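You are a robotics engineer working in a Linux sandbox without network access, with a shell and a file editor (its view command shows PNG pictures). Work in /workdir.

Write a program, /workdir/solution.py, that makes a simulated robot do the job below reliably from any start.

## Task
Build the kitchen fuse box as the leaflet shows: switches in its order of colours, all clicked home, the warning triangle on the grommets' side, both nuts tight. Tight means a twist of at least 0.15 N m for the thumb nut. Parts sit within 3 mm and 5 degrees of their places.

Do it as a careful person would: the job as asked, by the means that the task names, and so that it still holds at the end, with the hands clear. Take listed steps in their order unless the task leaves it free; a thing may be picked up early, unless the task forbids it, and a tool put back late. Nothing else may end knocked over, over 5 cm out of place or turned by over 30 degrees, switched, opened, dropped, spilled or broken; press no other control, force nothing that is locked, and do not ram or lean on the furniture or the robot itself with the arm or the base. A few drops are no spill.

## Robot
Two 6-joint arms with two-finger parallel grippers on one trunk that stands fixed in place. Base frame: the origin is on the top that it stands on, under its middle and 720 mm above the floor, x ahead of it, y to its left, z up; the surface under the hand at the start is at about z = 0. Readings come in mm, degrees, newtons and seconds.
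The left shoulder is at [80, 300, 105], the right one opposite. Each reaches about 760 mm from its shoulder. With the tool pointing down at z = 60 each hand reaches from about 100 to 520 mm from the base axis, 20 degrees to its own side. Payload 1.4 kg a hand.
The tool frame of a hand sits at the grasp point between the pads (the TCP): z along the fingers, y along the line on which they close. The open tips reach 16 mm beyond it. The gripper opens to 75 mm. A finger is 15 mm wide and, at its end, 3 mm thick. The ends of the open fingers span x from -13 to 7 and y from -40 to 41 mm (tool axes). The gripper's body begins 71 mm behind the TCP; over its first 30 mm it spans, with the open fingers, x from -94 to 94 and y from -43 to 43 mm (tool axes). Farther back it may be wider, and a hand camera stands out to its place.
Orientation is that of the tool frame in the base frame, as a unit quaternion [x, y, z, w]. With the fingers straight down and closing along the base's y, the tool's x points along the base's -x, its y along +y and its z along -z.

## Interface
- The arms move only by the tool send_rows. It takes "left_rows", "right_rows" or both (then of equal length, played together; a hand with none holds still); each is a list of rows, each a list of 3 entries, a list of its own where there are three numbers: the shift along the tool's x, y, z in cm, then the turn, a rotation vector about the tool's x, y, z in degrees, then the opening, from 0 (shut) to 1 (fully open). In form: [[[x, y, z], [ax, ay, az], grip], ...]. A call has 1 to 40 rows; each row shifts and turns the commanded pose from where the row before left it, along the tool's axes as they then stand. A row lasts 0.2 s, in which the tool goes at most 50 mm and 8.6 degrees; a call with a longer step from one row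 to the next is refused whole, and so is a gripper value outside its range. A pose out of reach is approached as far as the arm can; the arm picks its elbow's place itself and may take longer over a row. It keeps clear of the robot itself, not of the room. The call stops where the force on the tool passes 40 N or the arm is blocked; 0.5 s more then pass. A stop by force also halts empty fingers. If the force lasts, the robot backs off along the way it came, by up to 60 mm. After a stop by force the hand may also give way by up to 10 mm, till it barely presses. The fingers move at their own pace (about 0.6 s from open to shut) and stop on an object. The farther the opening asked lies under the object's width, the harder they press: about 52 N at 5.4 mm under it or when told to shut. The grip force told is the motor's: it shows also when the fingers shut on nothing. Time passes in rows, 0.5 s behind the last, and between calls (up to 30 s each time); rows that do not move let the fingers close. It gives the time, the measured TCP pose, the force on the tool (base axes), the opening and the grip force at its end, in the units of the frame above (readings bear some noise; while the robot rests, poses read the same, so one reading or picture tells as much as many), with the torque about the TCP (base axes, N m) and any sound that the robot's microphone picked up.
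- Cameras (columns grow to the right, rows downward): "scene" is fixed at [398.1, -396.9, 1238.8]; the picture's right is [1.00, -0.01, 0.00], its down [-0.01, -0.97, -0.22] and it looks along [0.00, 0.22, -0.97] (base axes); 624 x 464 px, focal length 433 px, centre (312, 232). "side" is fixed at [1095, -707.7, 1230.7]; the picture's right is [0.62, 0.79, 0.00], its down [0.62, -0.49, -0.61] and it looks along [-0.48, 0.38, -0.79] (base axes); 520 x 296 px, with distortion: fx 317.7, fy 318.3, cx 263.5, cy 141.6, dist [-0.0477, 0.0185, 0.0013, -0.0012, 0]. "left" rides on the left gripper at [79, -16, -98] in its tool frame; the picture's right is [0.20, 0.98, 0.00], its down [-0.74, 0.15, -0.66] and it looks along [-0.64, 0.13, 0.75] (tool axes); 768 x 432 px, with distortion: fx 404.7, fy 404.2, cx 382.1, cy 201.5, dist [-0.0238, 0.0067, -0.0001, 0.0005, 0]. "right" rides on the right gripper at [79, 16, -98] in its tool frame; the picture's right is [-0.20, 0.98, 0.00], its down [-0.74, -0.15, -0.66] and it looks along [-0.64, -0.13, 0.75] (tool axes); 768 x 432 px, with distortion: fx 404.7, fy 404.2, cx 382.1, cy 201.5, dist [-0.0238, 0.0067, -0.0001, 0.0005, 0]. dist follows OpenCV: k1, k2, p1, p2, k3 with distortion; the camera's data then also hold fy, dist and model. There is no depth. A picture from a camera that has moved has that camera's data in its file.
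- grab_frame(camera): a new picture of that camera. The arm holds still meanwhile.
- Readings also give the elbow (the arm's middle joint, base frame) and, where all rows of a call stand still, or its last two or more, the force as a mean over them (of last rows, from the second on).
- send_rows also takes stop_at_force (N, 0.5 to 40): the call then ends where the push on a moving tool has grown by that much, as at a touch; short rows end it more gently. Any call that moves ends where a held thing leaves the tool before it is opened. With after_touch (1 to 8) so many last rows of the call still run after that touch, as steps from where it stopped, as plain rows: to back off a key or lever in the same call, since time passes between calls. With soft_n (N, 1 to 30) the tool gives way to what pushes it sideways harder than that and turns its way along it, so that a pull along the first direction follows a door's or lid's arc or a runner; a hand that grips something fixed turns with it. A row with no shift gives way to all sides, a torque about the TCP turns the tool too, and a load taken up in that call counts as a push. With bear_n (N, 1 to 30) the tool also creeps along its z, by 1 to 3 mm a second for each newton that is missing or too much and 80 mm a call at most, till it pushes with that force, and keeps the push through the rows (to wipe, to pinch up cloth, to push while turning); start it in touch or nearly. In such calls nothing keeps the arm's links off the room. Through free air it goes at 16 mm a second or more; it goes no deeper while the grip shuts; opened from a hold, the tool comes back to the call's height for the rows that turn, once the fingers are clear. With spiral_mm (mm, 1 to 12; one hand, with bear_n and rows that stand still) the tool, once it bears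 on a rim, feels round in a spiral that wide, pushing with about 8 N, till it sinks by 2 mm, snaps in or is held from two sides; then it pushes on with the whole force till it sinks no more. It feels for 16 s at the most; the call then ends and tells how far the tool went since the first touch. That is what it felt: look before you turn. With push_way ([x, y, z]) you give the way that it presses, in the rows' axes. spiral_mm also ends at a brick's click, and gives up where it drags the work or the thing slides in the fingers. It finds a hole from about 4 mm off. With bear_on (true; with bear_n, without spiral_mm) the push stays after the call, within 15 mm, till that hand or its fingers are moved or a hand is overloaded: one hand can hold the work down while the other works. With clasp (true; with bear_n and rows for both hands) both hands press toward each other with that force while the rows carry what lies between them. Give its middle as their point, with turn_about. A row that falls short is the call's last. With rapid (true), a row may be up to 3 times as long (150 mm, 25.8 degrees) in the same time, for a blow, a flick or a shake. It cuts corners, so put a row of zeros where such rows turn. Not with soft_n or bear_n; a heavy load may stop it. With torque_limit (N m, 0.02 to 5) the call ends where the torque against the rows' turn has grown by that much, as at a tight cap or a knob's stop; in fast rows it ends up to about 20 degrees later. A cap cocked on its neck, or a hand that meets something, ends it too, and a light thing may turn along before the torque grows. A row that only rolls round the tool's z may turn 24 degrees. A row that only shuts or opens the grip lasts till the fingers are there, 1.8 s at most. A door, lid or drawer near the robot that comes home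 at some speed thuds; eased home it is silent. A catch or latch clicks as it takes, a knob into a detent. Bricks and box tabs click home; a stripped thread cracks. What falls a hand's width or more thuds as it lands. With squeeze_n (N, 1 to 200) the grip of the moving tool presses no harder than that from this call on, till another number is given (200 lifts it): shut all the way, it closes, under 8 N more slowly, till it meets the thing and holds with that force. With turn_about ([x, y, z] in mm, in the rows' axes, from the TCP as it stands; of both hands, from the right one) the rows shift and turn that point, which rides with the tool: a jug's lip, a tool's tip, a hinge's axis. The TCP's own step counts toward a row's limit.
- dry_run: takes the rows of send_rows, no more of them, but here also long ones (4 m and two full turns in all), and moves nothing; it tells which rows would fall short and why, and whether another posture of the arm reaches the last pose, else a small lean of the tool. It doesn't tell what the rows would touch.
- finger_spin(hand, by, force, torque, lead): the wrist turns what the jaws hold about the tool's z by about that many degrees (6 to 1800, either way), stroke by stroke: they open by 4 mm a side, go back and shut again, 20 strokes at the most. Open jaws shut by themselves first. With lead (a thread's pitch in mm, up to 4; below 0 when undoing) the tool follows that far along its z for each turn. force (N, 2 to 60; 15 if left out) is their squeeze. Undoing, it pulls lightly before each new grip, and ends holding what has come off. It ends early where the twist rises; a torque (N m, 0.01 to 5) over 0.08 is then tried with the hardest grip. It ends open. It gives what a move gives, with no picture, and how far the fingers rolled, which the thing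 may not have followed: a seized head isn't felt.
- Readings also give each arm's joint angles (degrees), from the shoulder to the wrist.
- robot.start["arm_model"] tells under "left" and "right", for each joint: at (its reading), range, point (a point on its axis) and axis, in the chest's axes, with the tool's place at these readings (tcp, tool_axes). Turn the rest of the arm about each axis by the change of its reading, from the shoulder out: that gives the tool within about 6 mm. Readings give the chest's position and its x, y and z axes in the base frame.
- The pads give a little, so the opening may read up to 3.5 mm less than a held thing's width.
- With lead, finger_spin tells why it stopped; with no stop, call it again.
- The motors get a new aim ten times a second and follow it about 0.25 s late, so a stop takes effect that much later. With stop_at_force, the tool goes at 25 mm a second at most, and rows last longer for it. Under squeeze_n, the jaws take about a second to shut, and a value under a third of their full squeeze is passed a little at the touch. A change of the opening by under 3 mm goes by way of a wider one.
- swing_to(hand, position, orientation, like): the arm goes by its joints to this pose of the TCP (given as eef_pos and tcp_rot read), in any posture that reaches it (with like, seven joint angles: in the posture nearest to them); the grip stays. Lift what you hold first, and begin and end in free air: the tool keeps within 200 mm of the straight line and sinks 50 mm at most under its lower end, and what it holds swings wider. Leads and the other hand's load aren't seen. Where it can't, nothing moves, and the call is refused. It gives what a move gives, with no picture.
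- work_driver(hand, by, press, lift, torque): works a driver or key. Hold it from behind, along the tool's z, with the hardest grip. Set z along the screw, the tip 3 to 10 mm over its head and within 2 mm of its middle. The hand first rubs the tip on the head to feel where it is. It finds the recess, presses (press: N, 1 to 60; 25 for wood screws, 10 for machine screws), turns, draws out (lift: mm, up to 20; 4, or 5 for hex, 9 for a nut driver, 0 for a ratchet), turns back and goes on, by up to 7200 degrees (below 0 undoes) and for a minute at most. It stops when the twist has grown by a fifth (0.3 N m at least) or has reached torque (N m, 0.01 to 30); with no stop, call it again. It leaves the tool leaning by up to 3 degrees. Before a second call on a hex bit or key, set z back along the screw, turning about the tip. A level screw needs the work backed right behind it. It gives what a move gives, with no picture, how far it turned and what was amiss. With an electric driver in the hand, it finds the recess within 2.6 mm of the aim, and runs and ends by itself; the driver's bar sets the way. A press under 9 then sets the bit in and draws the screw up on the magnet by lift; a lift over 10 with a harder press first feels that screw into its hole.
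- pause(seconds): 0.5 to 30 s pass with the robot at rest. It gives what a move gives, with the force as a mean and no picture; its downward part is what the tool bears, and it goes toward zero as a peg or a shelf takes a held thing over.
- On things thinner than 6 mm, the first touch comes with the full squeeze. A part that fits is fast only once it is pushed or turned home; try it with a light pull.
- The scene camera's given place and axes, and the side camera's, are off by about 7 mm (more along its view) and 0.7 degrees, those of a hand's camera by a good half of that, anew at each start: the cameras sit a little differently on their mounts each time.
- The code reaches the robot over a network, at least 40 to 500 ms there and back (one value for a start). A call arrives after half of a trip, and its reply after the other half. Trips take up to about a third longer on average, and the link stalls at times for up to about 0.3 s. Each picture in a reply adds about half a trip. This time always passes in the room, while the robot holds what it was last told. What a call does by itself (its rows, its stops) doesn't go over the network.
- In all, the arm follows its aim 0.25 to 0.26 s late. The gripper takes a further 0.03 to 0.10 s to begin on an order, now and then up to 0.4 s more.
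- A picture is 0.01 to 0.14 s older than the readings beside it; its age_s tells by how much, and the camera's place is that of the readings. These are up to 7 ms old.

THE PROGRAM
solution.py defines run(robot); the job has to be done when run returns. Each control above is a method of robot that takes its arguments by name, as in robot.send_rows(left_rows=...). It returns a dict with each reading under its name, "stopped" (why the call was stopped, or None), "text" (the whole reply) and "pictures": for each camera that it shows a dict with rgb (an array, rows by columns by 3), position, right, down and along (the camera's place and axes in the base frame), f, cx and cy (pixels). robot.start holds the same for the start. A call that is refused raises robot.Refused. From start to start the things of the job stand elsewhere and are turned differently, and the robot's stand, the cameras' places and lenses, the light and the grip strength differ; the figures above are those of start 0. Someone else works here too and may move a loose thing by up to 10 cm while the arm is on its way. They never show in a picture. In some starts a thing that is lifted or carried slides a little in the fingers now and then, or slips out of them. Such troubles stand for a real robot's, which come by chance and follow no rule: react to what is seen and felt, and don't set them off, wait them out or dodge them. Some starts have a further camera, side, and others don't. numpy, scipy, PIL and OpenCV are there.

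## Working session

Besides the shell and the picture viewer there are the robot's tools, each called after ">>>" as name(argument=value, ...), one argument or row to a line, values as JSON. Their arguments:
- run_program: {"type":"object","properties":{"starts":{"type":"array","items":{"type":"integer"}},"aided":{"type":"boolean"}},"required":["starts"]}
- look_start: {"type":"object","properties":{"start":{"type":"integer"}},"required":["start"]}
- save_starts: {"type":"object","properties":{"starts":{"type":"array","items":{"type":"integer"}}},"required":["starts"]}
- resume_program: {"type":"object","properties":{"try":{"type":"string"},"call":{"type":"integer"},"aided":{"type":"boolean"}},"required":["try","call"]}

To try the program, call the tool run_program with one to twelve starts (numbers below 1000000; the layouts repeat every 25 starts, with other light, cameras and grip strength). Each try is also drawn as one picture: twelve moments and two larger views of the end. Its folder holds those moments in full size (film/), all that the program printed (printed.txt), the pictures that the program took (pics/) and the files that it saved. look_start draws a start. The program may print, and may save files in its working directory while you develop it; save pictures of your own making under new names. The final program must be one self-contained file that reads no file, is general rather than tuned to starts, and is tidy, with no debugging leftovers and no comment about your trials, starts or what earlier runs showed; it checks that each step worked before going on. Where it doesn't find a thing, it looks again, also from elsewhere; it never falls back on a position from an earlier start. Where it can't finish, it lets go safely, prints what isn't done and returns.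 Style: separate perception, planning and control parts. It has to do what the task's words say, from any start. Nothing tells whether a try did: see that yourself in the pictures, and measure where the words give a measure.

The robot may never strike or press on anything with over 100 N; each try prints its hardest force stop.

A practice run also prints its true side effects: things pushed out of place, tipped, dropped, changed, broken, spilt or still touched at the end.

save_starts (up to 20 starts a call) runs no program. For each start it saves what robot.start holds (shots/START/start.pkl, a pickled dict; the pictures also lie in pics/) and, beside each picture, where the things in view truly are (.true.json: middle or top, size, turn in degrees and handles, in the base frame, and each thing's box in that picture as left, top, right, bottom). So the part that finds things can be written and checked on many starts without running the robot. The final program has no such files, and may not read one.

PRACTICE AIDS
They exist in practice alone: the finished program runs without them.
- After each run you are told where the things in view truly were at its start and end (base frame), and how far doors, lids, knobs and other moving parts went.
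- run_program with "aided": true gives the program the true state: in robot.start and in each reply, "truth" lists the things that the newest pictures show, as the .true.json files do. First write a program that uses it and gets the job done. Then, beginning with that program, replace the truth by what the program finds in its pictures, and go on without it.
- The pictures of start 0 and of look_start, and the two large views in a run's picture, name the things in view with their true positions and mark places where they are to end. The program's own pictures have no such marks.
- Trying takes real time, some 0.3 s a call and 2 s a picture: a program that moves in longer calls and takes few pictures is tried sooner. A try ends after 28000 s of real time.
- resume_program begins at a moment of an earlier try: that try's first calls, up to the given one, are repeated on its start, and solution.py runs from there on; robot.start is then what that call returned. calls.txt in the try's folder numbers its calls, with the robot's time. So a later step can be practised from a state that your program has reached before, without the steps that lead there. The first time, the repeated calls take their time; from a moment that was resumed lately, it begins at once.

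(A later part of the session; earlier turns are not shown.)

```bash
cd /workdir; cat src/35_fitting.py src/40_world.py
```

```text
# ======================================================================================================
# Perception: fitting shapes to pictures
# ======================================================================================================


class Fit:
    """A thing's pose as a picture shows it: the twist from the expected pose, and how sure that is."""

    def __init__(self, twist, information, support, cover, size):
        self.twist, self.information, self.support, self.cover, self.size = twist, information, support, cover, size

    @property
    def good(self):
        return self.size >= 20 and self.support > 0.27 and self.cover > 0.5 and self.support + self.cover > 0.93

    def __repr__(self):
        return f'edges {self.support:.2f} of {self.size}, colours {self.cover:.2f}'


NO_FIT = Fit(np.zeros(6), np.zeros((6, 6)), 0.0, 0.0, 0)


def colour_cover(view, thing, others):
    """Share of the thing's visible faces that show its colours, small faces counting for more."""
    pixels = view.project(apply(thing.pose, thing.shape.corners))
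    low, high = np.maximum(pixels.min(0), 2), np.minimum(pixels.max(0), view.size - 3)
    if (high <= low).any():
        return 0.0
    step = max(1.0, np.sqrt(np.prod(high - low) / 1500))
    grid = np.stack(np.meshgrid(np.arange(low[0], high[0], step), np.arange(low[1], high[1], step)), -1)
    _, colour, normal, owner = cast([thing] + others, view.pose[:3, 3], view.rays(grid))
    own = owner == 0
    if own.sum() < 10:
        return 0.0
    seen = tone(view.sample(grid)).reshape(-1, 3)[own]
    misfit = colour_misfit(seen, tone(shaded(colour[own], normal[own])))
    agrees = np.exp(-(misfit / 10) ** 2) * np.where(colour_misfit(seen, tone(WOOD)) + 1 < misfit, 0.2, 1)
    labels = np.unique(colour[own], axis=0, return_inverse=True)[1]
    weights = np.bincount(labels)[labels] ** -0.5
    return float(weights @ agrees / weights.sum())


def descend(view, outline, relative, twist, stiffness, spreads):
    """Gauss-Newton steps toward the edges in the picture, held back by a prior on the twist."""
    worth = 40 / (40 + len(outline)) / 0.5 ** 2
    for spread in spreads:
        pose = relative @ from_twist(twist)
        way, trust = outline.match(outline.misses(view, pose), spread)
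        slopes = outline.slopes(view, pose)
        weighted = slopes * (trust * worth / spread ** 2)[:, None]
        information = weighted.T @ slopes
        twist = twist + np.linalg.solve(information + stiffness, weighted.T @ way - stiffness @ twist)
    return twist, information


def align(view, thing, others, prior, within=14.0):
    """Fits a thing to a picture. The prior is the covariance of its twist; within bounds the search, in pixels."""
    relative = inverse(view.pose) @ thing.pose
    stiffness = np.linalg.inv(prior)
    outline = Outline(view, thing, others, 4, 120)
    if len(outline) < 10:
        return NO_FIT
    slopes = outline.slopes(view, relative)
    search = np.linalg.inv(stiffness + slopes.T @ slopes / len(outline) / within ** 2)
    blur = float(np.sqrt(np.mean(((slopes @ search) * slopes).sum(1))))
    twist = np.zeros(6)
    if blur > 0.8:
        outline = Outline(view, thing, others, min(3 * blur + 4, 36), 150)
        slopes = outline.slopes(view, relative)
        coarse = float(np.clip(blur / 3, 1.2, 3))
        kernel = np.exp(-0.5 * ((outline.offsets[:, None] - np.arange(-outline.reach, outline.reach + 1)[:, None]) / coarse) ** 2)
        table = np.minimum((outline.fit[:, None] * kernel).max(2), 0.5) * outline.weight[:, None]
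        table[:, [0, -1]] = 0
        draws = np.random.default_rng(0).normal(size=(3000, 6)) * np.linspace(0, 1.5, 3000)[:, None]
        twists = draws @ np.linalg.cholesky(search).T
        misses = twists @ slopes.T
        cells = np.clip(np.rint(misses).astype(int) + outline.reach, 0, 2 * outline.reach)
        scores = table[np.arange(len(outline)), cells].sum(1) / outline.weight.sum() - 0.001 * (draws ** 2).sum(1)
        results = []
        for _ in range(5):
            best = scores.argmax()
            scores[np.sqrt(((misses - misses[best]) ** 2).mean(1)) < coarse] = -1
            twist = descend(view, outline, relative, twists[best], stiffness, coarse * np.array([1.3, 1, 1, 0.7]))[0]
            twist = descend(view, outline, relative, twist, stiffness, (1.2, 1))[0]
            support = outline.support(outline.misses(view, relative @ from_twist(twist)))
            results.append((support - 0.004 * twist @ stiffness @ twist, twist))
        twist = max(results, key=lambda result: result[0])[1]
    outline = Outline(view, Thing(thing.shape, thing.pose @ from_twist(twist)), others, 5)
    if len(outline) < 10:
        return NO_FIT
    twist, information = descend(view, outline, relative, twist, stiffness, (1.6, 1.2, 1, 1))
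    support = outline.support(outline.misses(view, relative @ from_twist(twist)))
    cover = colour_cover(view, Thing(thing.shape, thing.pose @ from_twist(twist)), others)
    return Fit(twist, information, support, cover, len(outline))


def spreads(across, up, tilt, yaw):
    """Standard deviations of a twist, from mm and degrees."""
    return np.r_[across, across, up, np.radians([tilt, tilt, yaw])]


def covariance(spread, axes=np.eye(4)):
    """Covariance of a twist in a thing's frame, from standard deviations about a pose that is given in that frame."""
    return adjoint(axes) @ np.diag(np.square(spread)) @ adjoint(axes).T


class Belief:
    """Joint uncertainty of all estimates: a Kalman filter over blocks of six numbers.

    Each block has an owner with a method correct(change) that holds the estimate itself.
    """

    def __init__(self):
        self.covariance = np.zeros((0, 0))
        self.slots = {}

    def reset(self, owner, spread):
        """Makes the owner's error independent of all others."""
        if owner not in self.slots:
            self.slots[owner] = slice(len(self.covariance), len(self.covariance) + 6)
            self.covariance = np.pad(self.covariance, (0, 6))
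        self.fade(owner, np.zeros(6))
        self.loosen(owner, spread)

    def remove(self, owner):
        self.covariance = np.delete(np.delete(self.covariance, self.slots[owner], 0), self.slots.pop(owner), 1)
        self.slots = {other: slice(6 * index, 6 * index + 6) for index, other in enumerate(self.slots)}

    def fade(self, owner, factors):
        slot = self.slots[owner]
        self.covariance[slot] *= factors[:, None]
        self.covariance[:, slot] *= factors

    def loosen(self, owner, spread):
        """Adds a covariance matrix, or independent standard deviations."""
        slot = self.slots[owner]
        self.covariance[slot, slot] += spread if np.ndim(spread) == 2 else np.diag(np.square(spread))

    def matrix(self, terms):
        result = np.zeros((6, len(self.covariance)))
        for owner, factor in terms:
            result[:, self.slots[owner]] += factor
        return result

    def spread(self, terms):
        """Covariance of a sum of (owner, matrix) terms."""
        matrix = self.matrix(terms)
        return matrix @ self.covariance @ matrix.T

    def rewrite(self, owner, terms):
        """Makes the owner's error the given sum of errors, as when a part changes hands."""
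        change = np.eye(len(self.covariance))
        change[self.slots[owner]] = self.matrix(terms)
        self.covariance = change @ self.covariance @ change.T

    def update(self, terms, prior, fit):
        """Takes in a fit of the twist that the terms describe."""
        link = self.covariance @ self.matrix(terms).T
        change = link @ np.linalg.solve(prior, fit.twist)
        self.covariance -= link @ fit.information @ np.linalg.solve(np.eye(6) + prior @ fit.information, link.T)
        self.covariance = (self.covariance + self.covariance.T) / 2
        for owner, slot in self.slots.items():
            owner.correct(change[slot])


class Numbers:
    """Six estimated numbers."""

    def __init__(self, belief, spread, value=0.0):
        self.value = np.zeros(6) + value
        belief.reset(self, np.array(spread, float))

    def correct(self, change):
        self.value += change


class Link:
    """An estimated pose, relative to the room, to a hand or to another link."""

    def __init__(self, belief, local, spread, parent=None):
        self.local, self.parent = local, parent
        belief.reset(self, spread)

    def correct(self, change):
        self.local = self.local @ from_twist(change)

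    @property
    def pose(self):
        return self.local if self.parent is None else self.parent.pose @ self.local

    def terms(self):
        """The error of the pose, as a twist in its own frame, in terms of the estimates' errors."""
        inherited = [] if self.parent is None else carried(self.parent.terms(), self.local)
        return inherited + [(self, np.eye(6))]


def carried(terms, relative, sign=1):
    """The same twist, in a frame that lies at a relative pose."""
    return [(owner, sign * adjoint(inverse(relative)) @ factor) for owner, factor in terms]


class Hand:
    """Where a tool truly is, given its arm's joint readings and what the pictures have taught."""

    SLACK = np.array([0.08, 0.08, 0.1, 0.15, 0.15, 0.15])

    def __init__(self, belief, start, side):
        self.belief, self.side = belief, side
        self.model = Kinematics(start, side)
        self.joints = self.model.home.copy()
        self.opening = start[side + '_grip_width']
        self.offset = Numbers(belief, [1.5, 1.5, 2, 2.5, 2.5, 3])
        self.sag = Numbers(belief, [0.001, 0.03, 0.04, 0.08, 0.15, 0.001], [0, 0.045, 0.04, 0.26, 0.25, 0])
        self.play = Numbers(belief, [0.001, 0.1, 0.001, 0.08, 0.08, 0.001], [0, 0.1, 0, 0.17, 0.17, 0])
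        self.slack = Numbers(belief, self.SLACK)
        # The readings are about right at the start, whatever the joints' offsets: the arm's frame is shifted to suit.
        self.base = Link(belief, np.eye(4), covariance(np.r_[4, 4, 5, np.radians([0.25, 1.0, 0.01])], shift(*self.model.base)))
        cancelling = np.vstack([-self.model.tool[:3, :3] @ self.model.jacobian(self.joints)[:3], np.zeros((3, 6))])
        belief.rewrite(self.base, [(self.base, np.eye(6)), (self.offset, cancelling)])
        self.lens = View(start['pictures'][side])
        self.camera = Link(belief, inverse(self.model.tool) @ self.lens.pose, spreads(2.5, 3, 0.4, 0.4), self)

    def error(self, joints):
        """True angles less readings; for an array of postures, with the sag of the present one."""
        weight = self.model.weight(joints if np.ndim(joints) == 1 else self.joints)
        return self.offset.value + self.slack.value + self.sag.value * weight + self.play.value * np.tanh(weight / 0.1)

    def pose_at(self, joints):
        return self.base.pose @ self.model.forward(joints + self.error(joints))

    @property
    def pose(self):
        return self.pose_at(self.joints)

    @property
    def shape(self):
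        return hand_shape(round(self.opening, 1))

    def terms(self):
        jacobian, weight = self.model.jacobian(self.joints + self.error(self.joints)), self.model.weight(self.joints)
        own = [(self.offset, jacobian), (self.slack, jacobian), (self.sag, jacobian * weight), (self.play, jacobian * np.tanh(weight / 0.1))]
        return own + carried(self.base.terms(), inverse(self.base.pose) @ self.pose)

    def readings_for(self, pose):
        """The joint readings at which the tool truly has a pose, or each of an array of poses."""
        joints = self.model.solve(inverse(self.base.pose) @ pose)
        return joints - self.error(joints - self.offset.value)

    def moved_to(self, joints):
        """Takes in new readings; the farther a joint has turned, the less its slack is known."""
        kept = np.exp(-np.abs(joints - self.joints) / 12)
        self.slack.value *= kept
        self.belief.fade(self.slack, kept)
        self.belief.loosen(self.slack, self.SLACK * np.sqrt(1 - kept ** 2))
        self.joints = joints

# ======================================================================================================
# Perception: what is where
# ======================================================================================================


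def on_table(pose, across, yaw):
    """Covariance for a thing that rests on the table at about a pose."""
    return covariance(spreads(across, 0.2, 0.2, yaw), inverse(pose) @ shift(*pose[:3, 3]))


class Piece(Link):
    """A thing whose pose is estimated; a part of the kit has a kind."""

    def __init__(self, belief, shape, pose, spread, kind=None):
        super().__init__(belief, pose, spread)
        self.shape, self.kind = shape, kind

    @property
    def middle(self):
        return apply(self.pose, self.shape.middle)


class World:
    """The estimates of the hands, the box, the parts and what else stands on the table."""

    NOISE = np.diag(spreads(0.1, 0.1, 0.05, 0.05) ** 2)
    SLIP = np.r_[1, 0.15, 1, np.radians([0.5, 2.5, 0.5])]

    def __init__(self, robot):
        self.robot, self.belief = robot, Belief()
        self.hands = [Hand(self.belief, robot.start, side) for side in ('left', 'right')]
        self.box, self.parts, self.gains = None, [], {}
        plate = Shape([block(both(36), both(100), (0, 20), BLACK), cylinder((0, 0), 26, (20, 120), BLACK)])
        self.fixtures = [rod(np.zeros(3), np.array([0, 0, 900.0]), 16), rod(np.zeros(3), np.array([0, 0, 45.0]), 45)]
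        self.fixtures += [Thing(plate, shift(*hand.model.base)) for hand in self.hands]

    def things(self, *left_out):
        pieces = [piece for piece in [self.box] + self.parts if piece is not None and piece not in left_out]
        return [Thing(piece.shape, piece.pose) for piece in pieces] + self.fixtures

    def screens(self, *left_out):
        """All that may hide a thing from a camera."""
        return [Thing(hand.shape, hand.pose) for hand in self.hands] + self.things(*left_out)

    def space(self, *left_out):
        return Space(self.things(*left_out))

    def view(self, picture, name, camera):
        view = View(picture, self.gains.get(name))
        view.camera, view.pose, self.gains[name] = camera, camera.pose, view.gains
        return view

    def look(self, hand, picture=None):
        """A new view from a hand's camera; the fingers in it tell how the camera sits."""
        view = self.view(picture or self.robot.grab_frame(camera=hand.side)['pictures'][hand.side], hand.side, hand.camera)
        terms = carried([(hand.camera, np.eye(6))], inverse(hand.camera.local), -1)
        prior = self.belief.spread(terms) + 4 * self.NOISE
        held = [Thing(part.shape, part.pose) for part in self.parts if part.parent is hand]
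        fit = align(view, Thing(hand.shape, hand.pose), held, prior)
        if fit.good:
            self.belief.update(terms, prior, fit)
        view.pose = hand.camera.pose
        return view

    def refine(self, view, piece, within=14.0):
        """Fits a piece to a view, and takes the fit in if it is good."""
        terms = piece.terms() + carried(view.camera.terms(), inverse(view.pose) @ piece.pose, -1)
        prior = self.belief.spread(terms) + self.NOISE
        fit = align(view, Thing(piece.shape, piece.pose), self.screens(piece), prior, within)
        if fit.good:
            self.belief.update(terms, prior, fit)
            view.pose = view.camera.pose
        return fit

    def add(self, kind, pose, across=8, yaw=8):
        self.parts.append(Piece(self.belief, kind.shape, pose, on_table(pose, across, yaw), kind))
        return self.parts[-1]

    def forget(self, part):
        self.parts.remove(part)
        self.belief.remove(part)

    def loose(self, kind=None):
        """The parts that lie on the table, of one kind or of all."""
        return [part for part in self.parts if part.parent is None and kind in (None, part.kind)]

    def attach(self, part, hand, grasp):
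        """The fingers have shut on a part, which centres it and turns it square between them."""
        miss = to_twist(inverse(part.pose @ grasp.pose) @ hand.pose) * [1, 0, 1, 0, 1, 0]
        part.parent, part.local = hand, inverse(grasp.pose @ from_twist(miss))
        self.belief.reset(part, covariance(self.SLIP + [0, 0.2, 0, 0.005, 0, 0.005], inverse(part.local) @ shift(*PAD)))

    def allow_slip(self, part, factor=1.0):
        self.belief.loosen(part, covariance(self.SLIP * factor, inverse(part.local) @ shift(*PAD)))

    def put_down(self, part):
        """A held part now rests on the table, in the way that is nearest to its pose."""
        pose, rest = part.pose, max(part.kind.lies, key=lambda rest: rest[2, :3] @ part.pose[2, :3])
        part.parent, part.local = None, planar(*part.middle[:2], yaw_of(pose @ inverse(rest))) @ rest
        self.belief.reset(part, on_table(part.local, 3, 4))

    def put_in(self, part):
        """A held part now sits in the box."""
        part.parent, part.local = self.box, inverse(self.box.pose) @ part.pose
        self.belief.reset(part, spreads(1.2, 1.2, 1, 1))
```

```bash
cd /workdir; cat src/45_space.py src/46_looking.py src/47_transfer.py
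```

```text
# ======================================================================================================
# Planning: free space and paths
# ======================================================================================================


class Space:
    """The table and the things on it, as obstacles."""

    FAR = 30.0

    def __init__(self, things):
        self.things = []
        for thing in things:
            corners = apply(thing.pose, thing.shape.corners)
            self.things.append((thing.shape, inverse(thing.pose), corners.min(0), corners.max(0)))

    def clearance(self, poses, balls, table=True):
        """For each pose, the least distance from the obstacles of balls (x, y, z, radius) that ride with it."""
        columns, radii = np.vstack([balls.T[:3], np.ones(len(balls))], dtype=np.float32), balls[:, 3].astype(np.float32)
        points = poses[:, :3].astype(np.float32) @ columns
        lows, highs = (points - radii).min(2), (points + radii).max(2)
        result = np.minimum(lows[:, 2], self.FAR) if table else np.full(len(poses), self.FAR, np.float32)
        for shape, inward, low, high in self.things:
            near = np.flatnonzero(np.maximum(lows - high, low - highs).max(1) < result)
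            if len(near):
                local = (inward @ poses[near])[:, :3].astype(np.float32) @ columns
                middle, half = (v[:, None].astype(np.float32) for v in (shape.middle, shape.high - shape.middle))
                rows, which = np.nonzero((np.abs(local - middle) - half).max(1) - radii < result[near, None])
                if len(rows):
                    np.minimum.at(result, near[rows], shape.distance(local[rows, :, which]) - radii[which])
        return result.astype(float)


def body_clearance(model, joints, opening):
    """For an array of postures, about how far the hand is from where the robot refuses to near its own body."""
    def from_rod(start, end):
        along = (end - start)[..., None, :]
        share = np.clip(((centres - start[..., None, :]) * along).sum(-1) / (along ** 2).sum(-1), 0, 1)
        return np.linalg.norm(centres - start[..., None, :] - share[..., None] * along, axis=-1)

    tool, points, _ = model.chain(joints)
    # A ball is x, y, z, radius and the share of the opening by which it moves along y.
    pairs = [(1, 10, 6, 12, 0.5), (-10, 2, -44, 26, 0.5), (-8, 43, -55, 30, 0), (-66, 40, -64, 34, 0)]
    balls = np.array([(x, side * y, z, radius, side * share) for x, y, z, radius, share in pairs for side in (-1, 1)]
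                     + [(-37, 0, -123, 38, 0), (81, 17 if model.side == 'right' else -17, -110, 27, 0)])
    centres = apply(tool, balls[:, :3]) + (np.reshape(opening, (-1, 1)) * balls[:, 4])[..., None] * tool[:, None, :3, 1]
    plate = np.linalg.norm(np.maximum(np.abs(centres - model.base + [3, 0, 0]) - [32, 104, 54], 0), axis=-1)
    distances = [from_rod(np.array([0, 0, -50.0]), np.array([0, 0, 45.0])) - 45, plate,
                 np.linalg.norm(centres - points[:, 1:2], axis=-1) - 40, from_rod(points[:, 1], points[:, 2]) - 28]
    return (np.min(distances, 0) - balls[:, 3]).min(1)


def strain(hand, poses, opening):
    """For an array of tool poses, a cost that grows near the joints' limits and the robot's body; inf beyond them."""
    joints = hand.readings_for(poses)
    leeway = hand.model.leeway(joints)
    cost = np.full(leeway.shape, np.inf)
    reached = (leeway > 2.5) & (joints[..., 2] > 14)
    body = body_clearance(hand.model, joints[reached], np.broadcast_to(opening, cost.shape)[reached])
    stretch = np.maximum(45 - joints[reached][:, 2], 0) / 20
    cost[reached] = np.where(body > 8, (np.maximum(9 - leeway[reached], 0) / 4) ** 2 + (np.maximum(24 - body, 0) / 8) ** 2 + stretch, np.inf)
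    return cost


def swept(hand, a, b):
    """How far the hand and its load move between postures, roughly."""
    first, second = hand.model.forward(a), hand.model.forward(b)
    return np.linalg.norm(first[..., :3, 3] - second[..., :3, 3], axis=-1) + 1.5 * np.abs(a - b).max(-1)


def leaned(hand, pose, limit=45, leeway=4):
    """The posture for a pose, with the fingers leaning outward about the tool's point as little as reach demands."""
    axis = np.cross(unit((pose[:3, 3] - hand.model.base) * [1, 1, 0]), [0, 0, 1])
    joints = hand.readings_for(np.array([about(pose[:3, 3], turn(axis, angle)) @ pose for angle in np.linspace(0, limit, 16)]))
    reached = np.flatnonzero(hand.model.leeway(joints) > leeway)
    return joints[reached[0]] if len(reached) else None


def stepping_stones(hand, start, goal, spare, seed):
    """Postures above both ends of a path and high over the table, and a number of spare ones at random."""
    stones = []
    for joints in (start, goal):
        pose = hand.pose_at(joints)
        inward = unit((hand.model.base - pose[:3, 3]) * [1, 1, 0])
        for rise, back in ((15, 0), (35, 0), (65, 0), (100, 0), (135, 0), (35, 40), (80, 70), (120, 120), (70, -50)):
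            stones.append(leaned(hand, shift(*(inward * back + [0, 0, rise])) @ pose))
        stones.append(leaned(hand, pose @ shift(z=-45)))
    for share, middle in itertools.product((0, 0.5, 1), ([-15, 98, 72, 90], [-5, 75, 72, 90], [10, 62, 72, 90])):
        ends = start + share * (goal - start)
        stones.append(np.r_[ends[0], middle, ends[5]])
    stones = np.array([stone for stone in stones if stone is not None])
    random = np.random.default_rng(seed)
    pool = np.vstack([stones, start, goal])
    extra = pool[random.integers(len(pool), size=spare)] + random.normal(size=(spare, 6)) * [8, 8, 8, 10, 10, 20]
    stones = np.vstack([stones, extra])
    return stones[hand.model.leeway(stones) > 3]


def find_path(hand, space, balls, opening, goal):
    """Postures, one for each row of a call, that take the hand and its load to a goal; None where none is found.

    The path keeps a margin that grows with the distance from its ends, and it is slower where room is scarce.
    """
    def room(joints):
        poses = hand.pose_at(joints)
        return np.minimum(space.clearance(poses, balls), np.maximum(body_clearance(hand.model, joints, opening) - 2, -1))

    def needed(joints):
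        return np.min([np.minimum(0.6 * own, own - 0.5) + 0.12 * swept(hand, joints, end) for own, end in zip(own_room, ends)]
                      + [np.full(len(joints), 13.0)], 0)

    def leg(a, b):
        return a + np.linspace(0, 1, int(swept(hand, a, b) / 7) + 2)[:, None] * (b - a)

    ends = np.array([hand.joints, goal])
    own_room = room(ends)
    for spare in (0, 60, 250):
        stones = stepping_stones(hand, *ends, spare, spare)
        nodes = np.vstack([ends, stones[room(stones) > needed(stones)]])
        costs = swept(hand, nodes[:, None], nodes[None]) + 25
        checked = np.zeros(costs.shape, bool)
        for _ in range(250):
            lengths, before = dijkstra(costs, indices=0, return_predecessors=True)
            if lengths[1] > 1e5:
                break
            route = [1]
            while route[0] != 0:
                route.insert(0, before[route[0]])
            open_legs = [(i, j) for i, j in zip(route, route[1:]) if not checked[i, j]]
            if not open_legs:
                postures = np.vstack([leg(nodes[i], nodes[j]) for i, j in zip(route, route[1:])])
                return paced(hand, postures, room(postures))
            for i, j in open_legs:
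                postures = leg(nodes[i], nodes[j])
                free = room(postures)
                costs[i, j] = costs[j, i] = costs[i, j] * (1 + np.maximum(25 - free, 0).mean() / 10) if (free > needed(postures)).all() else 1e6
                checked[i, j] = checked[j, i] = True
    return None


def paced(hand, postures, room):
    """A path's postures spaced out in time: slowly at its ends and corners and near obstacles."""
    steps = swept(hand, postures[:-1], postures[1:])
    done = np.cumsum(steps)
    corners = np.r_[0, done[steps < 1e-6], done[-1]]
    speed = np.minimum(6 + 1.4 * np.maximum(room[1:], 0), 12 + 0.6 * np.abs(done[:, None] - corners).min(1))
    clock = np.r_[0, np.cumsum(np.maximum(steps / speed, np.abs(np.diff(postures, axis=0)).max(1) / 7) + 1e-6)]
    times = np.linspace(0, clock[-1], int(clock[-1]) + 2)[1:]
    return np.array([np.interp(times, clock, column) for column in postures.T]).T


# ======================================================================================================
# Planning: where to look from
# ======================================================================================================

GAZE = unit([0, -0.22, 1])
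ATTITUDES = np.array([turn('z', heading) @ turn('y', pitch) @ turn('x', roll) @ DOWN for heading in range(0, 360, 20)
                      for pitch in range(-60, 49, 12) for roll in (-24, -12, 0, 12, 24)])


def in_sight(lens, camera, screens, points):
    """Which of the points a camera at a pose would see."""
    local = apply(inverse(camera), points)
    seen = (local[:, 2] > 40) & lens.inside(lens.pixels(local), 12)
    if seen.any():
        offsets = points[seen] - camera[:3, 3]
        seen[seen] = cast(screens, camera[:3, 3], unit(offsets))[0] > np.linalg.norm(offsets, axis=1) - 2
    return seen


def viewpoints(hand, things, points, distance, near, used=(), headroom=70):
    """Postures, best first, from which the hand's camera sees the points from about a distance.

    They lie close to a given posture, keep the fingers high and keep the camera off the places that were used.
    """
    centre, opening = points.mean(0), round(hand.opening)
    cameras = np.tile(ATTITUDES @ hand.camera.local, (6, 1, 1))
    rays, factors = cameras[:, :3, :3] @ GAZE, np.repeat([0.7, 0.85, 1, 1.2, 1.5, 2], len(ATTITUDES))
    cameras[:, :3, 3] = centre - rays * (distance * factors)[:, None]
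    tools = cameras @ inverse(hand.camera.local)
    costs = strain(hand, tools, opening) + 4 * np.abs(np.log(factors)) + 12 * np.maximum(rays[:, 2] + 0.75, 0)
    costs += (np.maximum(headroom + 16 - tools[:, 2, 3], 0) / 15) ** 2
    for place in used:
        costs += 8 * np.exp(-(np.linalg.norm(cameras[:, :3, 3] - place, axis=1) / 130) ** 2)
    alive = np.flatnonzero(np.isfinite(costs))
    joints = hand.readings_for(tools[alive])
    costs = costs[alive] + swept(hand, joints, near) / 130
    order = np.argsort(costs)[:200]
    room = Space(things).clearance(tools[alive[order]], hand_hull(opening, 8))
    costs[order] += crowding(room - 10, 18)
    options = []
    for index in sorted(order, key=costs.__getitem__)[:40]:
        if np.isinf(costs[index]) or (options and costs[index] > min(options)[0] + 1.5):
            break
        screens = things + [Thing(hand_shape(opening), tools[alive[index]])]
        hidden = 1 - in_sight(hand.lens, cameras[alive[index]], screens, points).mean()
        options.append((costs[index] + 9 * hidden, index))
    return [joints[index] for _, index in sorted(options)]

# ======================================================================================================
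# Planning: which hand takes a part how, and where it is set down on its way
# ======================================================================================================

LIFT = shift(z=10)
SPARES = (13, 7)
LOOSE = 5


class Move:
    """One hand brings a part with one grasp to a target: its seat (in the box's frame) or a place on the table."""

    def __init__(self, hand, grasp, way, target, cost):
        self.hand, self.grasp, self.way, self.target, self.cost = hand, grasp, way, target, cost


def crowding(room, wanted):
    """Cost of having less room than wanted; inf with next to none."""
    return np.where(room > 0.4, 3 * (np.maximum(wanted - room, 0) / wanted) ** 2, np.inf)


def between(start, end, count):
    """Poses on the straight way from one pose to another, the end among them."""
    rotation = to_twist(inverse(start) @ end) * [0, 0, 0, 1, 1, 1]
    return np.array([shift(*(end - start)[:3, 3] * share) @ start @ from_twist(rotation * share) for share in np.linspace(0, 1, count + 1)[1:]])


def skin_balls(shape, pose=np.eye(4)):
    return np.pad(apply(pose, shape.skin), ((0, 0), (0, 1)))


def fingers_spare(space, pose, grasp):
    """How much wider than the part the fingers best open to take it at a pose, and the cost of the room left."""
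    tool = pose @ grasp.pose
    tools = np.array([tool, *between(tool, tool @ grasp.back, 3), LIFT @ tool])
    costs = [crowding(space.clearance(tools, hand_hull(grasp.opening(spare)), False).min(), 7) + (SPARES[0] - spare) / 5 for spare in SPARES]
    return SPARES[np.argmin(costs)], float(min(costs))


def seat_room(space, seat, tool, width):
    """The least room of the fingers on the last stretch into a seat, where the tool has the given pose, and as they let go."""
    tools = np.array([shift(z=rise) @ tool for rise in np.linspace(0, seat.entry[-1][2, 3], 4)])
    return min(space.clearance(tools, hand_hull(opening), False).min() for opening in (width - 2, width + LOOSE))


class Transfer:
    """Finds the cheapest chain of moves that brings a part to its seat.

    The graph's nodes are holds (a hand and a grasp) and places on the table; room is checked only along chains tried.
    """

    RELAY = 7.0

    def __init__(self, hands, space, box, seat, banned=()):
        self.hands, self.space, self.box, self.seat, self.kind = hands, space, box, seat, seat.kind
        self.holds = [(hand, grasp) for hand in hands for grasp in self.kind.grasps]
        self.tools = np.array([grasp.pose for grasp in self.kind.grasps])
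        self.backs = np.array([grasp.back for grasp in self.kind.grasps])
        self.own = np.array([np.inf if hold in banned else hold[1].cost for hold in self.holds])
        self.lifting = self.own + [np.inf if grasp.weak else 0 for _, grasp in self.holds]
        self.seated = [seat.pose @ twin for twin in self.kind.twins]
        self.at_seat = np.array([self._seat_costs(pose) for pose in self.seated])
        self.places, self.at_places = [], np.zeros((0, len(self.holds)))
        self.checked = set()

    def _strain(self, variants, usable):
        """For each hold the worst strain over variants of the tool poses, which are arrays ending in grasps by 4 by 4."""
        costs = []
        for hand in self.hands:
            cost = np.where(np.broadcast_to(usable, variants[0].shape[:-2]), 0.0, np.inf)
            openings = np.broadcast_to([grasp.opening(SPARES[0]) for grasp in self.kind.grasps], cost.shape)
            for poses in variants:
                alive = np.isfinite(cost)
                cost[alive] = np.maximum(cost[alive], strain(hand, poses[alive], openings[alive]))
            costs.append(cost)
        return np.concatenate(costs, -1)

    def _seat_costs(self, pose):
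        variants = [self.box @ offset @ pose @ self.tools for offset in (np.eye(4), self.seat.entry[-1])]
        slants = np.array([grasp.slant for grasp in self.kind.grasps])
        penalty = (slants / (4 if self.seat.way == 'screw' else 60)) ** 2
        return self._strain(variants, slants < 62) + np.tile(penalty, len(self.hands))

    def _table_costs(self, poses):
        """For poses that are alike but for their place and heading on the table, the costs of all holds."""
        tools = poses[:, None] @ self.tools
        hulls = [hand_hull(grasp.opening(SPARES[0])) for grasp in self.kind.grasps]
        heights = np.array([(hull[:, :3] @ tool[2, :3] + tool[2, 3] - hull[:, 3]).min() for tool, hull in zip(tools[0], hulls)])
        slants = np.degrees(np.arccos(np.clip(-tools[0, :, 2, 2], -1, 1)))
        extra = crowding(heights, 2.5) + (slants / 50) ** 2
        return self._strain([tools, tools @ self.backs, LIFT @ tools], np.isfinite(extra)) + np.tile(extra, len(self.hands))

    def _add_places(self, poses, limit):
        """Adds up to so many of the poses as places, where the part has room."""
        poses = poses[np.random.default_rng(0).permutation(len(poses))[:4 * limit]]
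        room = self.space.clearance(poses, skin_balls(self.kind.shape), False)
        chosen = np.flatnonzero(room > 9)[:limit]
        if len(chosen):
            self.places += list(poses[chosen])
            self.at_places = np.vstack([self.at_places, self._table_costs(poses[chosen]) + (Space.FAR - room[chosen, None]) / 20])

    def _add_free_places(self, rests):
        """Places between the arms and in open ground before each, at a number of headings."""
        spots = np.array([(x, y, 0) for x in range(140, 441, 50) for y in range(-560, 561, 40)], float)
        reach = np.min([np.linalg.norm(spots - hand.model.base, axis=1) for hand in self.hands], 0)
        room = self.space.clearance(np.array([shift(*spot) for spot in spots]), np.array([[0, 0, 5, 25.0]]), False)
        shared, open_ground = (room > 0) & (np.abs(spots[:, 1]) < 130), (room >= Space.FAR) & (spots[:, 1] % 80 == 0)
        spots = spots[(shared | open_ground) & (reach > 150) & (reach < 430)]
        for rest in rests:
            self._add_places(np.array([planar(x, y, yaw) @ rest for x, y, _ in spots for yaw in range(0, 360, 30)]), 300)

    def first_move(self, pose):
        """The first move of the best chain from a pose on the table; None where there is no chain."""
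        at_start = self._table_costs(pose[None])[0]
        direct = self._search(pose, at_start + self.lifting, 0)
        if direct and direct.cost < self.RELAY + 3:
            return direct
        upright = pose[2, 2] > 0.9 and self.kind.steady[0] is self.kind.rests[0]
        self._add_free_places(self.kind.steady[:1] if upright else self.kind.steady)
        return self._search(pose, at_start + self.lifting, 3) or self._drag(pose, at_start + self.own)

    def onward_move(self, hand, grasp, seated):
        """Where a hand that holds the part already should take it; to the seat only if seated allows it."""
        self._add_free_places(self.kind.steady)
        holding = np.array([0 if hold == (hand, grasp) else np.inf for hold in self.holds])
        return self._search(None, holding, 3, 0 if seated else 1)

    def aside_move(self, pose, away_from):
        """A move to a free place well away from a point."""
        self._add_free_places([rest for rest in self.kind.steady if rest[2, :3] @ pose[2, :3] > 0.9])
        far = np.linalg.norm(np.array(self.places)[:, :2, 3] - away_from[:2], axis=1) > 260
        self.at_places[~far] = np.inf
        return self._search(pose, self._table_costs(pose[None])[0] + self.lifting, 3, 1)

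    def _drag(self, pose, at_start):
        """A short slide over the table to a place from which a chain goes on."""
        first = len(self.places)
        steps = [planar(x, y, 0) @ about(pose[:3, 3], turn('z', yaw)) @ pose for yaw in (0, -25, 25, -50, 50)
                 for x, y in itertools.product(range(-150, 151, 30), repeat=2)]
        self._add_places(np.array(steps), 400)
        balls = skin_balls(self.kind.shape)
        least = min(5, self.space.clearance(pose[None], balls, False)[0] - 1)
        barred = np.zeros(self.at_places.shape)
        barred[:first] = np.inf
        barred[first:] += np.array([[sum(gap(pose, place)) / 60] for place in self.places[first:]]).reshape(-1, 1)
        for _ in range(300):
            move = self._search(pose, at_start, 3, 1, barred)
            if move is None:
                return None
            index, hold = next(i for i, place in enumerate(self.places) if place is move.target), self.holds.index((move.hand, move.grasp))
            poses = between(pose, move.target, 16)
            tools = poses @ move.grasp.pose
            if self.space.clearance(poses, balls, False).min() < least:
                barred[index] = np.inf
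            elif self.space.clearance(tools, hand_hull(move.grasp.width), False).min() < 2 or np.isinf(strain(move.hand, tools, move.grasp.width)).any():
                barred[index, hold] = np.inf
            else:
                return Move(move.hand, move.grasp, 'drag', move.target, move.cost)
        return None

    def _search(self, pose, at_start, most, least=0, first_leg=0.0):
        """The first move of the cheapest chain with so many stops at most and least; first_leg adds to the first stop's costs."""
        count, at_start, started = len(self.tools), at_start.copy(), set()
        for _ in range(3000):
            total, links = self._cheapest(at_start, most if self.places else 0, least, first_leg)
            if not links:
                return None
            fresh = [link for link in links if (*link[:2], link[2] % count) not in self.checked | started]
            if not fresh:
                (_, _, hold), (where, index, _) = links[:2]
                return Move(*self.holds[hold], where, (self.seated if where == 'seat' else self.places)[index], total)
            where, index, hold = fresh[0]
            (started if where == 'start' else self.checked).add((where, index, hold % count))
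            grasp, alike = self.holds[hold][1], slice(hold % count, None, count)
            if where == 'seat':
                room = seat_room(self.space, self.seat, self.box @ self.seated[index] @ grasp.pose, grasp.width)
                self.at_seat[index, alike] += crowding(room, 3)
            elif where == 'place':
                self.at_places[index, alike] += fingers_spare(self.space, self.places[index], grasp)[1]
            elif pose is not None:
                at_start[alike] += fingers_spare(self.space, pose, grasp)[1]
        return None

    def _cheapest(self, at_start, most, least, first_leg):
        """Total cost and links (where, index, hold) of the cheapest chain; no links where there is none."""
        onward = self.at_seat.min(0)
        totals, steps = [at_start + onward + (np.inf if least else 0)], []
        for stops in range(most):
            if min(total.min() for total in totals) < (stops + 1) * self.RELAY:
                break
            usable = np.flatnonzero(np.isfinite(onward + self.lifting))
            if not len(usable):
                break
            taking = self.at_places[:, usable] + (onward + self.lifting)[usable]
            leaving = self.at_places + taking.min(1, keepdims=True) + self.RELAY
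            steps.append((leaving, usable[taking.argmin(1)]))
            onward = leaving.min(0)
            totals.append(at_start + ((leaving + first_leg).min(0) if np.ndim(first_leg) else onward))
        stops, hold = np.unravel_index(np.argmin(totals), np.shape(totals))
        if np.isinf(totals[stops][hold]):
            return np.inf, []
        total, links = float(totals[stops][hold]), [('start', 0, hold)]
        for leaving, taken in steps[:stops][::-1]:
            place = (leaving[:, hold] + (first_leg[:, hold] if np.ndim(first_leg) and len(links) == 1 else 0)).argmin()
            links += [('place', place, hold), ('place', place, taken[place])]
            hold = taken[place]
        return total, links + [('seat', self.at_seat[:, hold].argmin(), hold)]
```

```bash
cd /workdir; cat src/50_arm.py src/60_skills.py src/70_job.py
```

```text
# ======================================================================================================
# Control: one arm
# ======================================================================================================


class Trouble(Exception):
    """A step did not go as planned."""


class Friction:
    """Learns how far each joint's aim has to lead it, by direction and load."""

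    def __init__(self):
        self.factors = np.array([[0, -0.1, -0.1, -0.05, 0, 0], [0.6, 1.05, 1.05, 1.15, 1.15, 0.95],
                                 [0, -0.045, 0, 0, 0, 0], [0, 0.14, 0.1, 0.2, 0, 0]]).T
        self.covariance = np.tile(np.diag([0.08, 0.25, 0.03, 0.04]) ** 2, (6, 1, 1))

    @staticmethod
    def features(directions, weight):
        load = weight - [0, 4.2, 5.2, 0.2, 0, 0]
        return np.stack([np.ones(6), directions, load, directions * load], 1)

    def lead(self, directions, weight):
        return (self.features(directions, weight) * self.factors).sum(1)

    def learn(self, directions, weight, lags):
        self.covariance += np.diag([0.01, 0.015, 0, 0]) ** 2
        for joint, features in enumerate(self.features(directions, weight)):
            if directions[joint]:
                link = self.covariance[joint] @ features
                gain = link / (features @ link + 0.18 ** 2)
                self.factors[joint] += gain * np.clip(lags[joint] - features @ self.factors[joint], -0.6, 0.6)
                self.covariance[joint] -= np.outer(gain, link)


class Arm:
    """Moves one arm by its joints, making up for their friction and their softness."""

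    STIFFNESS = np.array([80.0, 80.0, 80.0, 10.0, 10.0, 10.0])
    JUMP = np.array([0.09, 0.17, 0.17, 0.14, 0.12, 0.15])

    def __init__(self, robot, hand):
        self.robot, self.hand, self.side, self.model = robot, hand, hand.side, hand.model
        self.grip = 1.0
        self.friction = Friction()
        self.reply, self.heard, self.aim = robot.start, '', None
        self.regain_aim()

    def read(self, reply):
        """Takes in a reply's readings; the tool's position refines the rounded joint angles."""
        self.reply = reply
        self.heard += reply.get('heard') or ''
        joints = np.array(reply[self.side + '_joint angles'])[self.model.USED]
        tool = self.model.forward(joints)
        jacobian = tool[:3, :3] @ self.model.jacobian(joints)[:3]
        miss = np.array(reply[self.side + '_eef_pos']) - tool[:3, 3]
        self.hand.moved_to(joints + jacobian.T @ np.linalg.solve(jacobian @ jacobian.T + 6 * np.eye(3), miss))
        self.hand.opening = reply[self.side + '_grip_width']

    def rows(self, postures, start):
        """Rows that take the commanded pose through the postures."""
        rows = []
        for pose in self.model.forward(np.clip(postures, *(self.model.limits + [0.7, -0.7]).T)):
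            count = int(max(gap(start, pose)[0] / 48, gap(start, pose)[1] / 8.4)) + 1
            for remaining in range(count, 0, -1):
                step = to_twist(inverse(start) @ pose) / remaining
                rows.append([(step[:3] / 10).tolist(), np.degrees(step[3:]).tolist(), float(self.grip)])
                start = start @ from_twist(step)
        return rows

    def send(self, postures):
        rows = self.rows(postures, self.aim)
        self.heard = ''
        for first in range(0, len(rows), 40):
            batch = rows[first:first + 40]
            reply = self.robot.send_rows(**{self.side + '_rows': batch})
            for move, rotation, _ in batch:
                self.aim = self.aim @ from_twist(np.r_[np.array(move) * 10, np.radians(rotation)])
            self.read(reply)
            if reply['stopped'] or 'out of reach' in reply['text']:
                self.regain_aim()
                raise Trouble(reply['stopped'] or 'the arm fell short')

    def regain_aim(self):
        """Gives the arm a known aim where it stands; rows only tell changes, so their small losses add up."""
        aim = self.model.forward(self.hand.joints + self.lead(self.hand.joints))
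        try:
            self.read(self.robot.swing_to(hand=self.side, position=aim[:3, 3].tolist(), like=self.reply[self.side + '_joint angles'],
                                          orientation=Rotation.from_matrix(aim[:3, :3]).as_quat().tolist()))
        except self.robot.Refused:
            pass
        self.aim = aim

    def lead(self, joints, directions=0.0):
        return self.friction.lead(np.zeros(6) + directions, self.model.weight(joints))

    def follow(self, postures, learn=True):
        """Goes through the postures and comes to rest at the last, with no pull left on the joints."""
        path = np.vstack([self.hand.joints, postures])
        directions = np.clip(np.diff(path, axis=0) / 0.03, -1, 1)
        aims = [joints + self.lead(joints, way) for joints, way in zip(path[1:], directions)]
        first = path[0] + self.lead(path[0], 0.8 * directions[0])
        self.send([first] + aims + [aims[-1]] * 3 + [path[-1] + self.lead(path[-1])])
        if learn:
            run = path[-1] - path[max(0, len(path) - 5)]
            sure = (np.abs(run) > 0.5) & (run * directions[-1] >= np.abs(run))
            self.friction.learn(np.where(sure, directions[-1], 0), self.model.weight(path[-1]), aims[-1] - self.hand.joints)

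    def straight(self, pose, step=6.0, learn=True):
        """Moves the tool along a straight line to where it truly has the pose."""
        distance, angle = gap(self.hand.pose, pose)
        postures = [leaned(self.hand, stage, 15, 1.5) for stage in between(self.hand.pose, pose, int(max(distance, 3 * angle) / step) + 1)]
        if any(posture is None for posture in postures):
            raise Trouble('the pose is out of reach')
        self.follow(postures, learn)

    def settle(self, pose, point, tolerance, tries=10):
        """Nudges the tool to a pose with as few joints as will do, since each moves in small jumps.

        What counts is the error at a point of the tool's frame; the tolerance is a twist in the room's axes.
        """
        subsets, stuck = np.array(list(itertools.product([False, True], repeat=6))[1:]), np.zeros(6)
        for attempt in range(tries + 1):
            here = self.hand.pose @ shift(*point)
            scale = np.kron(np.eye(2), here[:3, :3]) / tolerance[:, None]
            error = scale @ to_twist(inverse(here) @ pose @ shift(*point))
            if np.abs(error).max() < 1 + 0.05 * attempt or attempt == tries:
                return float(np.abs(error).max())
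            jacobian = scale @ adjoint(shift(*np.negative(point))) @ self.model.jacobian(self.hand.joints)
            options = []
            for subset in subsets:
                step = np.zeros(6)
                step[subset] = np.linalg.lstsq(jacobian[:, subset], error, rcond=None)[0]
                step = np.sign(step) * np.maximum(np.abs(step), 1.3 * self.JUMP)
                options.append((((error - jacobian @ step) ** 2).sum() + ((jacobian * self.JUMP * subset) ** 2).sum(), step))
            step = min(options, key=lambda option: option[0])[1]
            start = self.hand.joints
            aim = start + step + self.lead(start, np.sign(step)) + np.where(stuck * step > 0, stuck, 0)
            kick = np.sign(step) * np.maximum(0.45 - np.abs(step), 0)
            self.send([aim + kick, aim, aim, start + step + self.lead(start)])
            stayed = (self.hand.joints - start) * step < 0.3 * step ** 2
            stuck = np.where(step == 0, stuck, np.clip(stuck + 0.2 * np.sign(step), -0.8, 0.8) * stayed)

    def push(self, pose, force, point):
        """Pushes down with a point of the tool, which stands about at the pose; a tremor frees the joints' friction."""
        joints = self.hand.readings_for(pose)
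        force = -force * pose[2, :3]
        torques = np.degrees(self.model.jacobian(joints)).T @ np.r_[force, np.cross(point, force)] / 1000
        aim = joints + np.degrees(torques / self.STIFFNESS)
        self.send([aim + self.lead(joints, way) for way in (0.7, -0.7, 0.7, -0.7, 0)])

    def relax(self):
        self.send([self.hand.joints + self.lead(self.hand.joints)] * 2)

    def set_grip(self, opening, **options):
        self.grip = float(np.clip(opening / FULL_OPENING, 0, 1))
        self.read(self.robot.send_rows(**{self.side + '_rows': [[[0, 0, 0], [0, 0, 0], self.grip]]}, **options))

# ======================================================================================================
# Control: skills of one hand
# ======================================================================================================


class Worker:
    """One arm that looks, takes, carries and fits parts."""

    def __init__(self, world, hand):
        self.world, self.hand, self.arm = world, hand, Arm(world.robot, hand)
        self.load, self.grasp = None, None

    def travel(self, goals):
        """Goes by a free path to the first of the postures to which there is one."""
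        opening = round(self.grasp.width if self.load else self.arm.grip * FULL_OPENING)
        balls = hand_hull(opening, 6)
        if self.load:
            balls = np.vstack([balls, skin_balls(self.load.shape, self.load.local)])
        for goal in [goal for goal in goals if goal is not None][:3]:
            path = find_path(self.hand, self.world.space(self.load), balls, opening, goal)
            if path is not None:
                self.arm.follow(path)
                return self.arm.regain_aim()
        raise Trouble('there is no free path')

    def park(self):
        goals = [np.array([heading, -20, 92, 72, 90, 0.0]) for heading in (-55, -35, -75)]
        if min(np.abs(goal - self.hand.joints).max() for goal in goals) > 5:
            self.travel(goals)

    def look_at(self, piece, distance, near=None, used=()):
        """Goes to where the camera sees a piece well, and gives the view."""
        points = apply(piece.pose, piece.shape.skin)
        points = points[points[:, 2] >= np.median(points[:, 2])]
        points = points[::len(points) // 40 + 1]
        self.travel(viewpoints(self.hand, self.world.things(), points, distance, self.hand.joints if near is None else near, used))
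        return self.look()

    def look(self):
        view = self.world.look(self.hand)
        self.world.refine(view, self.world.box)
        return view

    def check_loose(self, view, part):
        """Makes sure that a part on the table is about where it is thought to be."""
        self.world.belief.loosen(part, on_table(part.pose, 1.5, 2))
        if not self.world.refine(view, part).good:
            raise Trouble(f'the {part.kind.name} is not where it was')

    def take(self, part, grasp):
        """Grips a part that lies on the table."""
        spare = fingers_spare(self.world.space(part), part.pose, grasp)[0]
        self.check_loose(self.look_at(part, 220, leaned(self.hand, part.pose @ grasp.pose @ grasp.back)), part)
        self.arm.grip = grasp.opening(spare) / FULL_OPENING
        self.travel([leaned(self.hand, part.pose @ grasp.pose @ grasp.back, 15)])
        self.check_loose(self.look(), part)
        self.arm.settle(part.pose @ grasp.pose @ grasp.back, PAD, spreads(1.3, 4, 2, 2), 3)
        self.arm.straight(part.pose @ grasp.pose, 5)
        self.arm.settle(part.pose @ grasp.pose, PAD, spreads(0.9, 1, 1.2, 1.5), 4)
        self.arm.set_grip(0)
        if not grasp.width - 4.5 < self.hand.opening < grasp.width + 2:
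            raise Trouble(f'the fingers missed the {part.kind.name}')
        self.world.attach(part, self.hand, grasp)
        self.load, self.grasp = part, grasp

    def watch(self):
        """Looks at the held part and what lies round it."""
        view = self.look()
        self.world.allow_slip(self.load)
        if not self.world.refine(view, self.load).good:
            raise Trouble(f'the {self.load.kind.name} is not in the fingers as it should be')

    def tool_for(self, pose):
        """The tool's pose that gives the held part a pose."""
        return pose @ inverse(self.load.local)

    def let_go(self, spare, way):
        """Opens the fingers a little and draws them back to a pose."""
        self.arm.set_grip(self.grasp.opening(spare))
        self.load = self.grasp = None
        self.arm.straight(way, learn=False)

    def set_down(self, place):
        """Carries the held part to a place on the table and leaves it there."""
        part = self.load
        self.arm.straight(LIFT @ self.hand.pose, learn=False)
        self.travel([leaned(self.hand, self.tool_for(LIFT @ place), 15)])
        self.watch()
        self.arm.settle(self.tool_for(LIFT @ place), part.local[:3, 3], spreads(4, 3, 1, 3), 3)
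        self.arm.straight(self.tool_for(shift(z=-1) @ place), 3, False)
        self.arm.push(self.tool_for(place), 3, apply(part.local, part.shape.middle))
        self.arm.relax()
        self.world.put_down(part)
        self.let_go(fingers_spare(self.world.space(part), part.pose, self.grasp)[0], self.hand.pose @ self.grasp.back)

    def offset(self, target):
        """How far the held part lies from a pose in the box, in the box's axes."""
        return apply(inverse(self.world.box.pose), self.load.pose[:3, 3]) - target[:3, 3]

    def insert(self, seat, target):
        """Carries the held part to its seat, where it is to have the target pose, and fits it."""
        def tool(offset):
            return self.tool_for(self.world.box.pose @ offset @ target)

        part = self.load
        self.arm.straight(LIFT @ self.hand.pose, learn=False)
        self.travel([leaned(self.hand, tool(seat.entry[0]), 15)])
        self.watch()
        self.arm.straight(tool(seat.entry[-1]), 4)
        self.watch()
        self.arm.settle(tool(seat.entry[-1]), part.local[:3, 3], spreads(0.5, 1.5, 0.7, 0.7))
        self.arm.straight(tool(np.eye(4)) if seat.way == 'press' else tool(shift(z=9)), 2.5, False)
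        for force in (4, 8, 12, 17, 23) if seat.way == 'press' else (3,):
            if 'snap' in self.arm.heard:
                break
            self.arm.push(tool(shift(z=max(self.offset(target)[2], 0) - 1)), force, part.local[:3, 3])
        if seat.way == 'screw':
            self.screw()
        else:
            self.arm.relax()
        self.world.put_in(part)
        self.let_go(LOOSE + 1, shift(z=18) @ self.hand.pose)
        self.arm.grip = 1.0
        self.world.refine(self.look_at(part, 220), part)
        seat.part = part

    def screw(self):
        for _ in range(4):
            self.arm.read(self.world.robot.finger_spin(hand=self.hand.side, by=1080, force=15, torque=0.25, lead=1.0))
        self.arm.regain_aim()

# ======================================================================================================
# The job
# ======================================================================================================


class Job:
    def __init__(self, robot):
        self.world, self.seats = World(robot), leaflet_seats()
        self.workers = {hand: Worker(self.world, hand) for hand in self.world.hands}

    def worker(self, hand):
        """The worker for a hand, with the other arm out of its way."""
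        for other, worker in self.workers.items():
            if other is not hand:
                worker.park()
        return self.workers[hand]

    def fill(self, seat):
        for _ in range(5):
            moves = [(Transfer(self.world.hands, self.world.space(part), self.world.box.pose, seat).first_move(part.pose), part)
                     for part in self.world.loose(seat.kind)]
            move, part = min((pair for pair in moves if pair[0]), key=lambda pair: pair[0].cost)
            worker = self.worker(move.hand)
            worker.take(part, move.grasp)
            if move.way == 'seat':
                return worker.insert(seat, move.target)
            worker.set_down(move.target)
```

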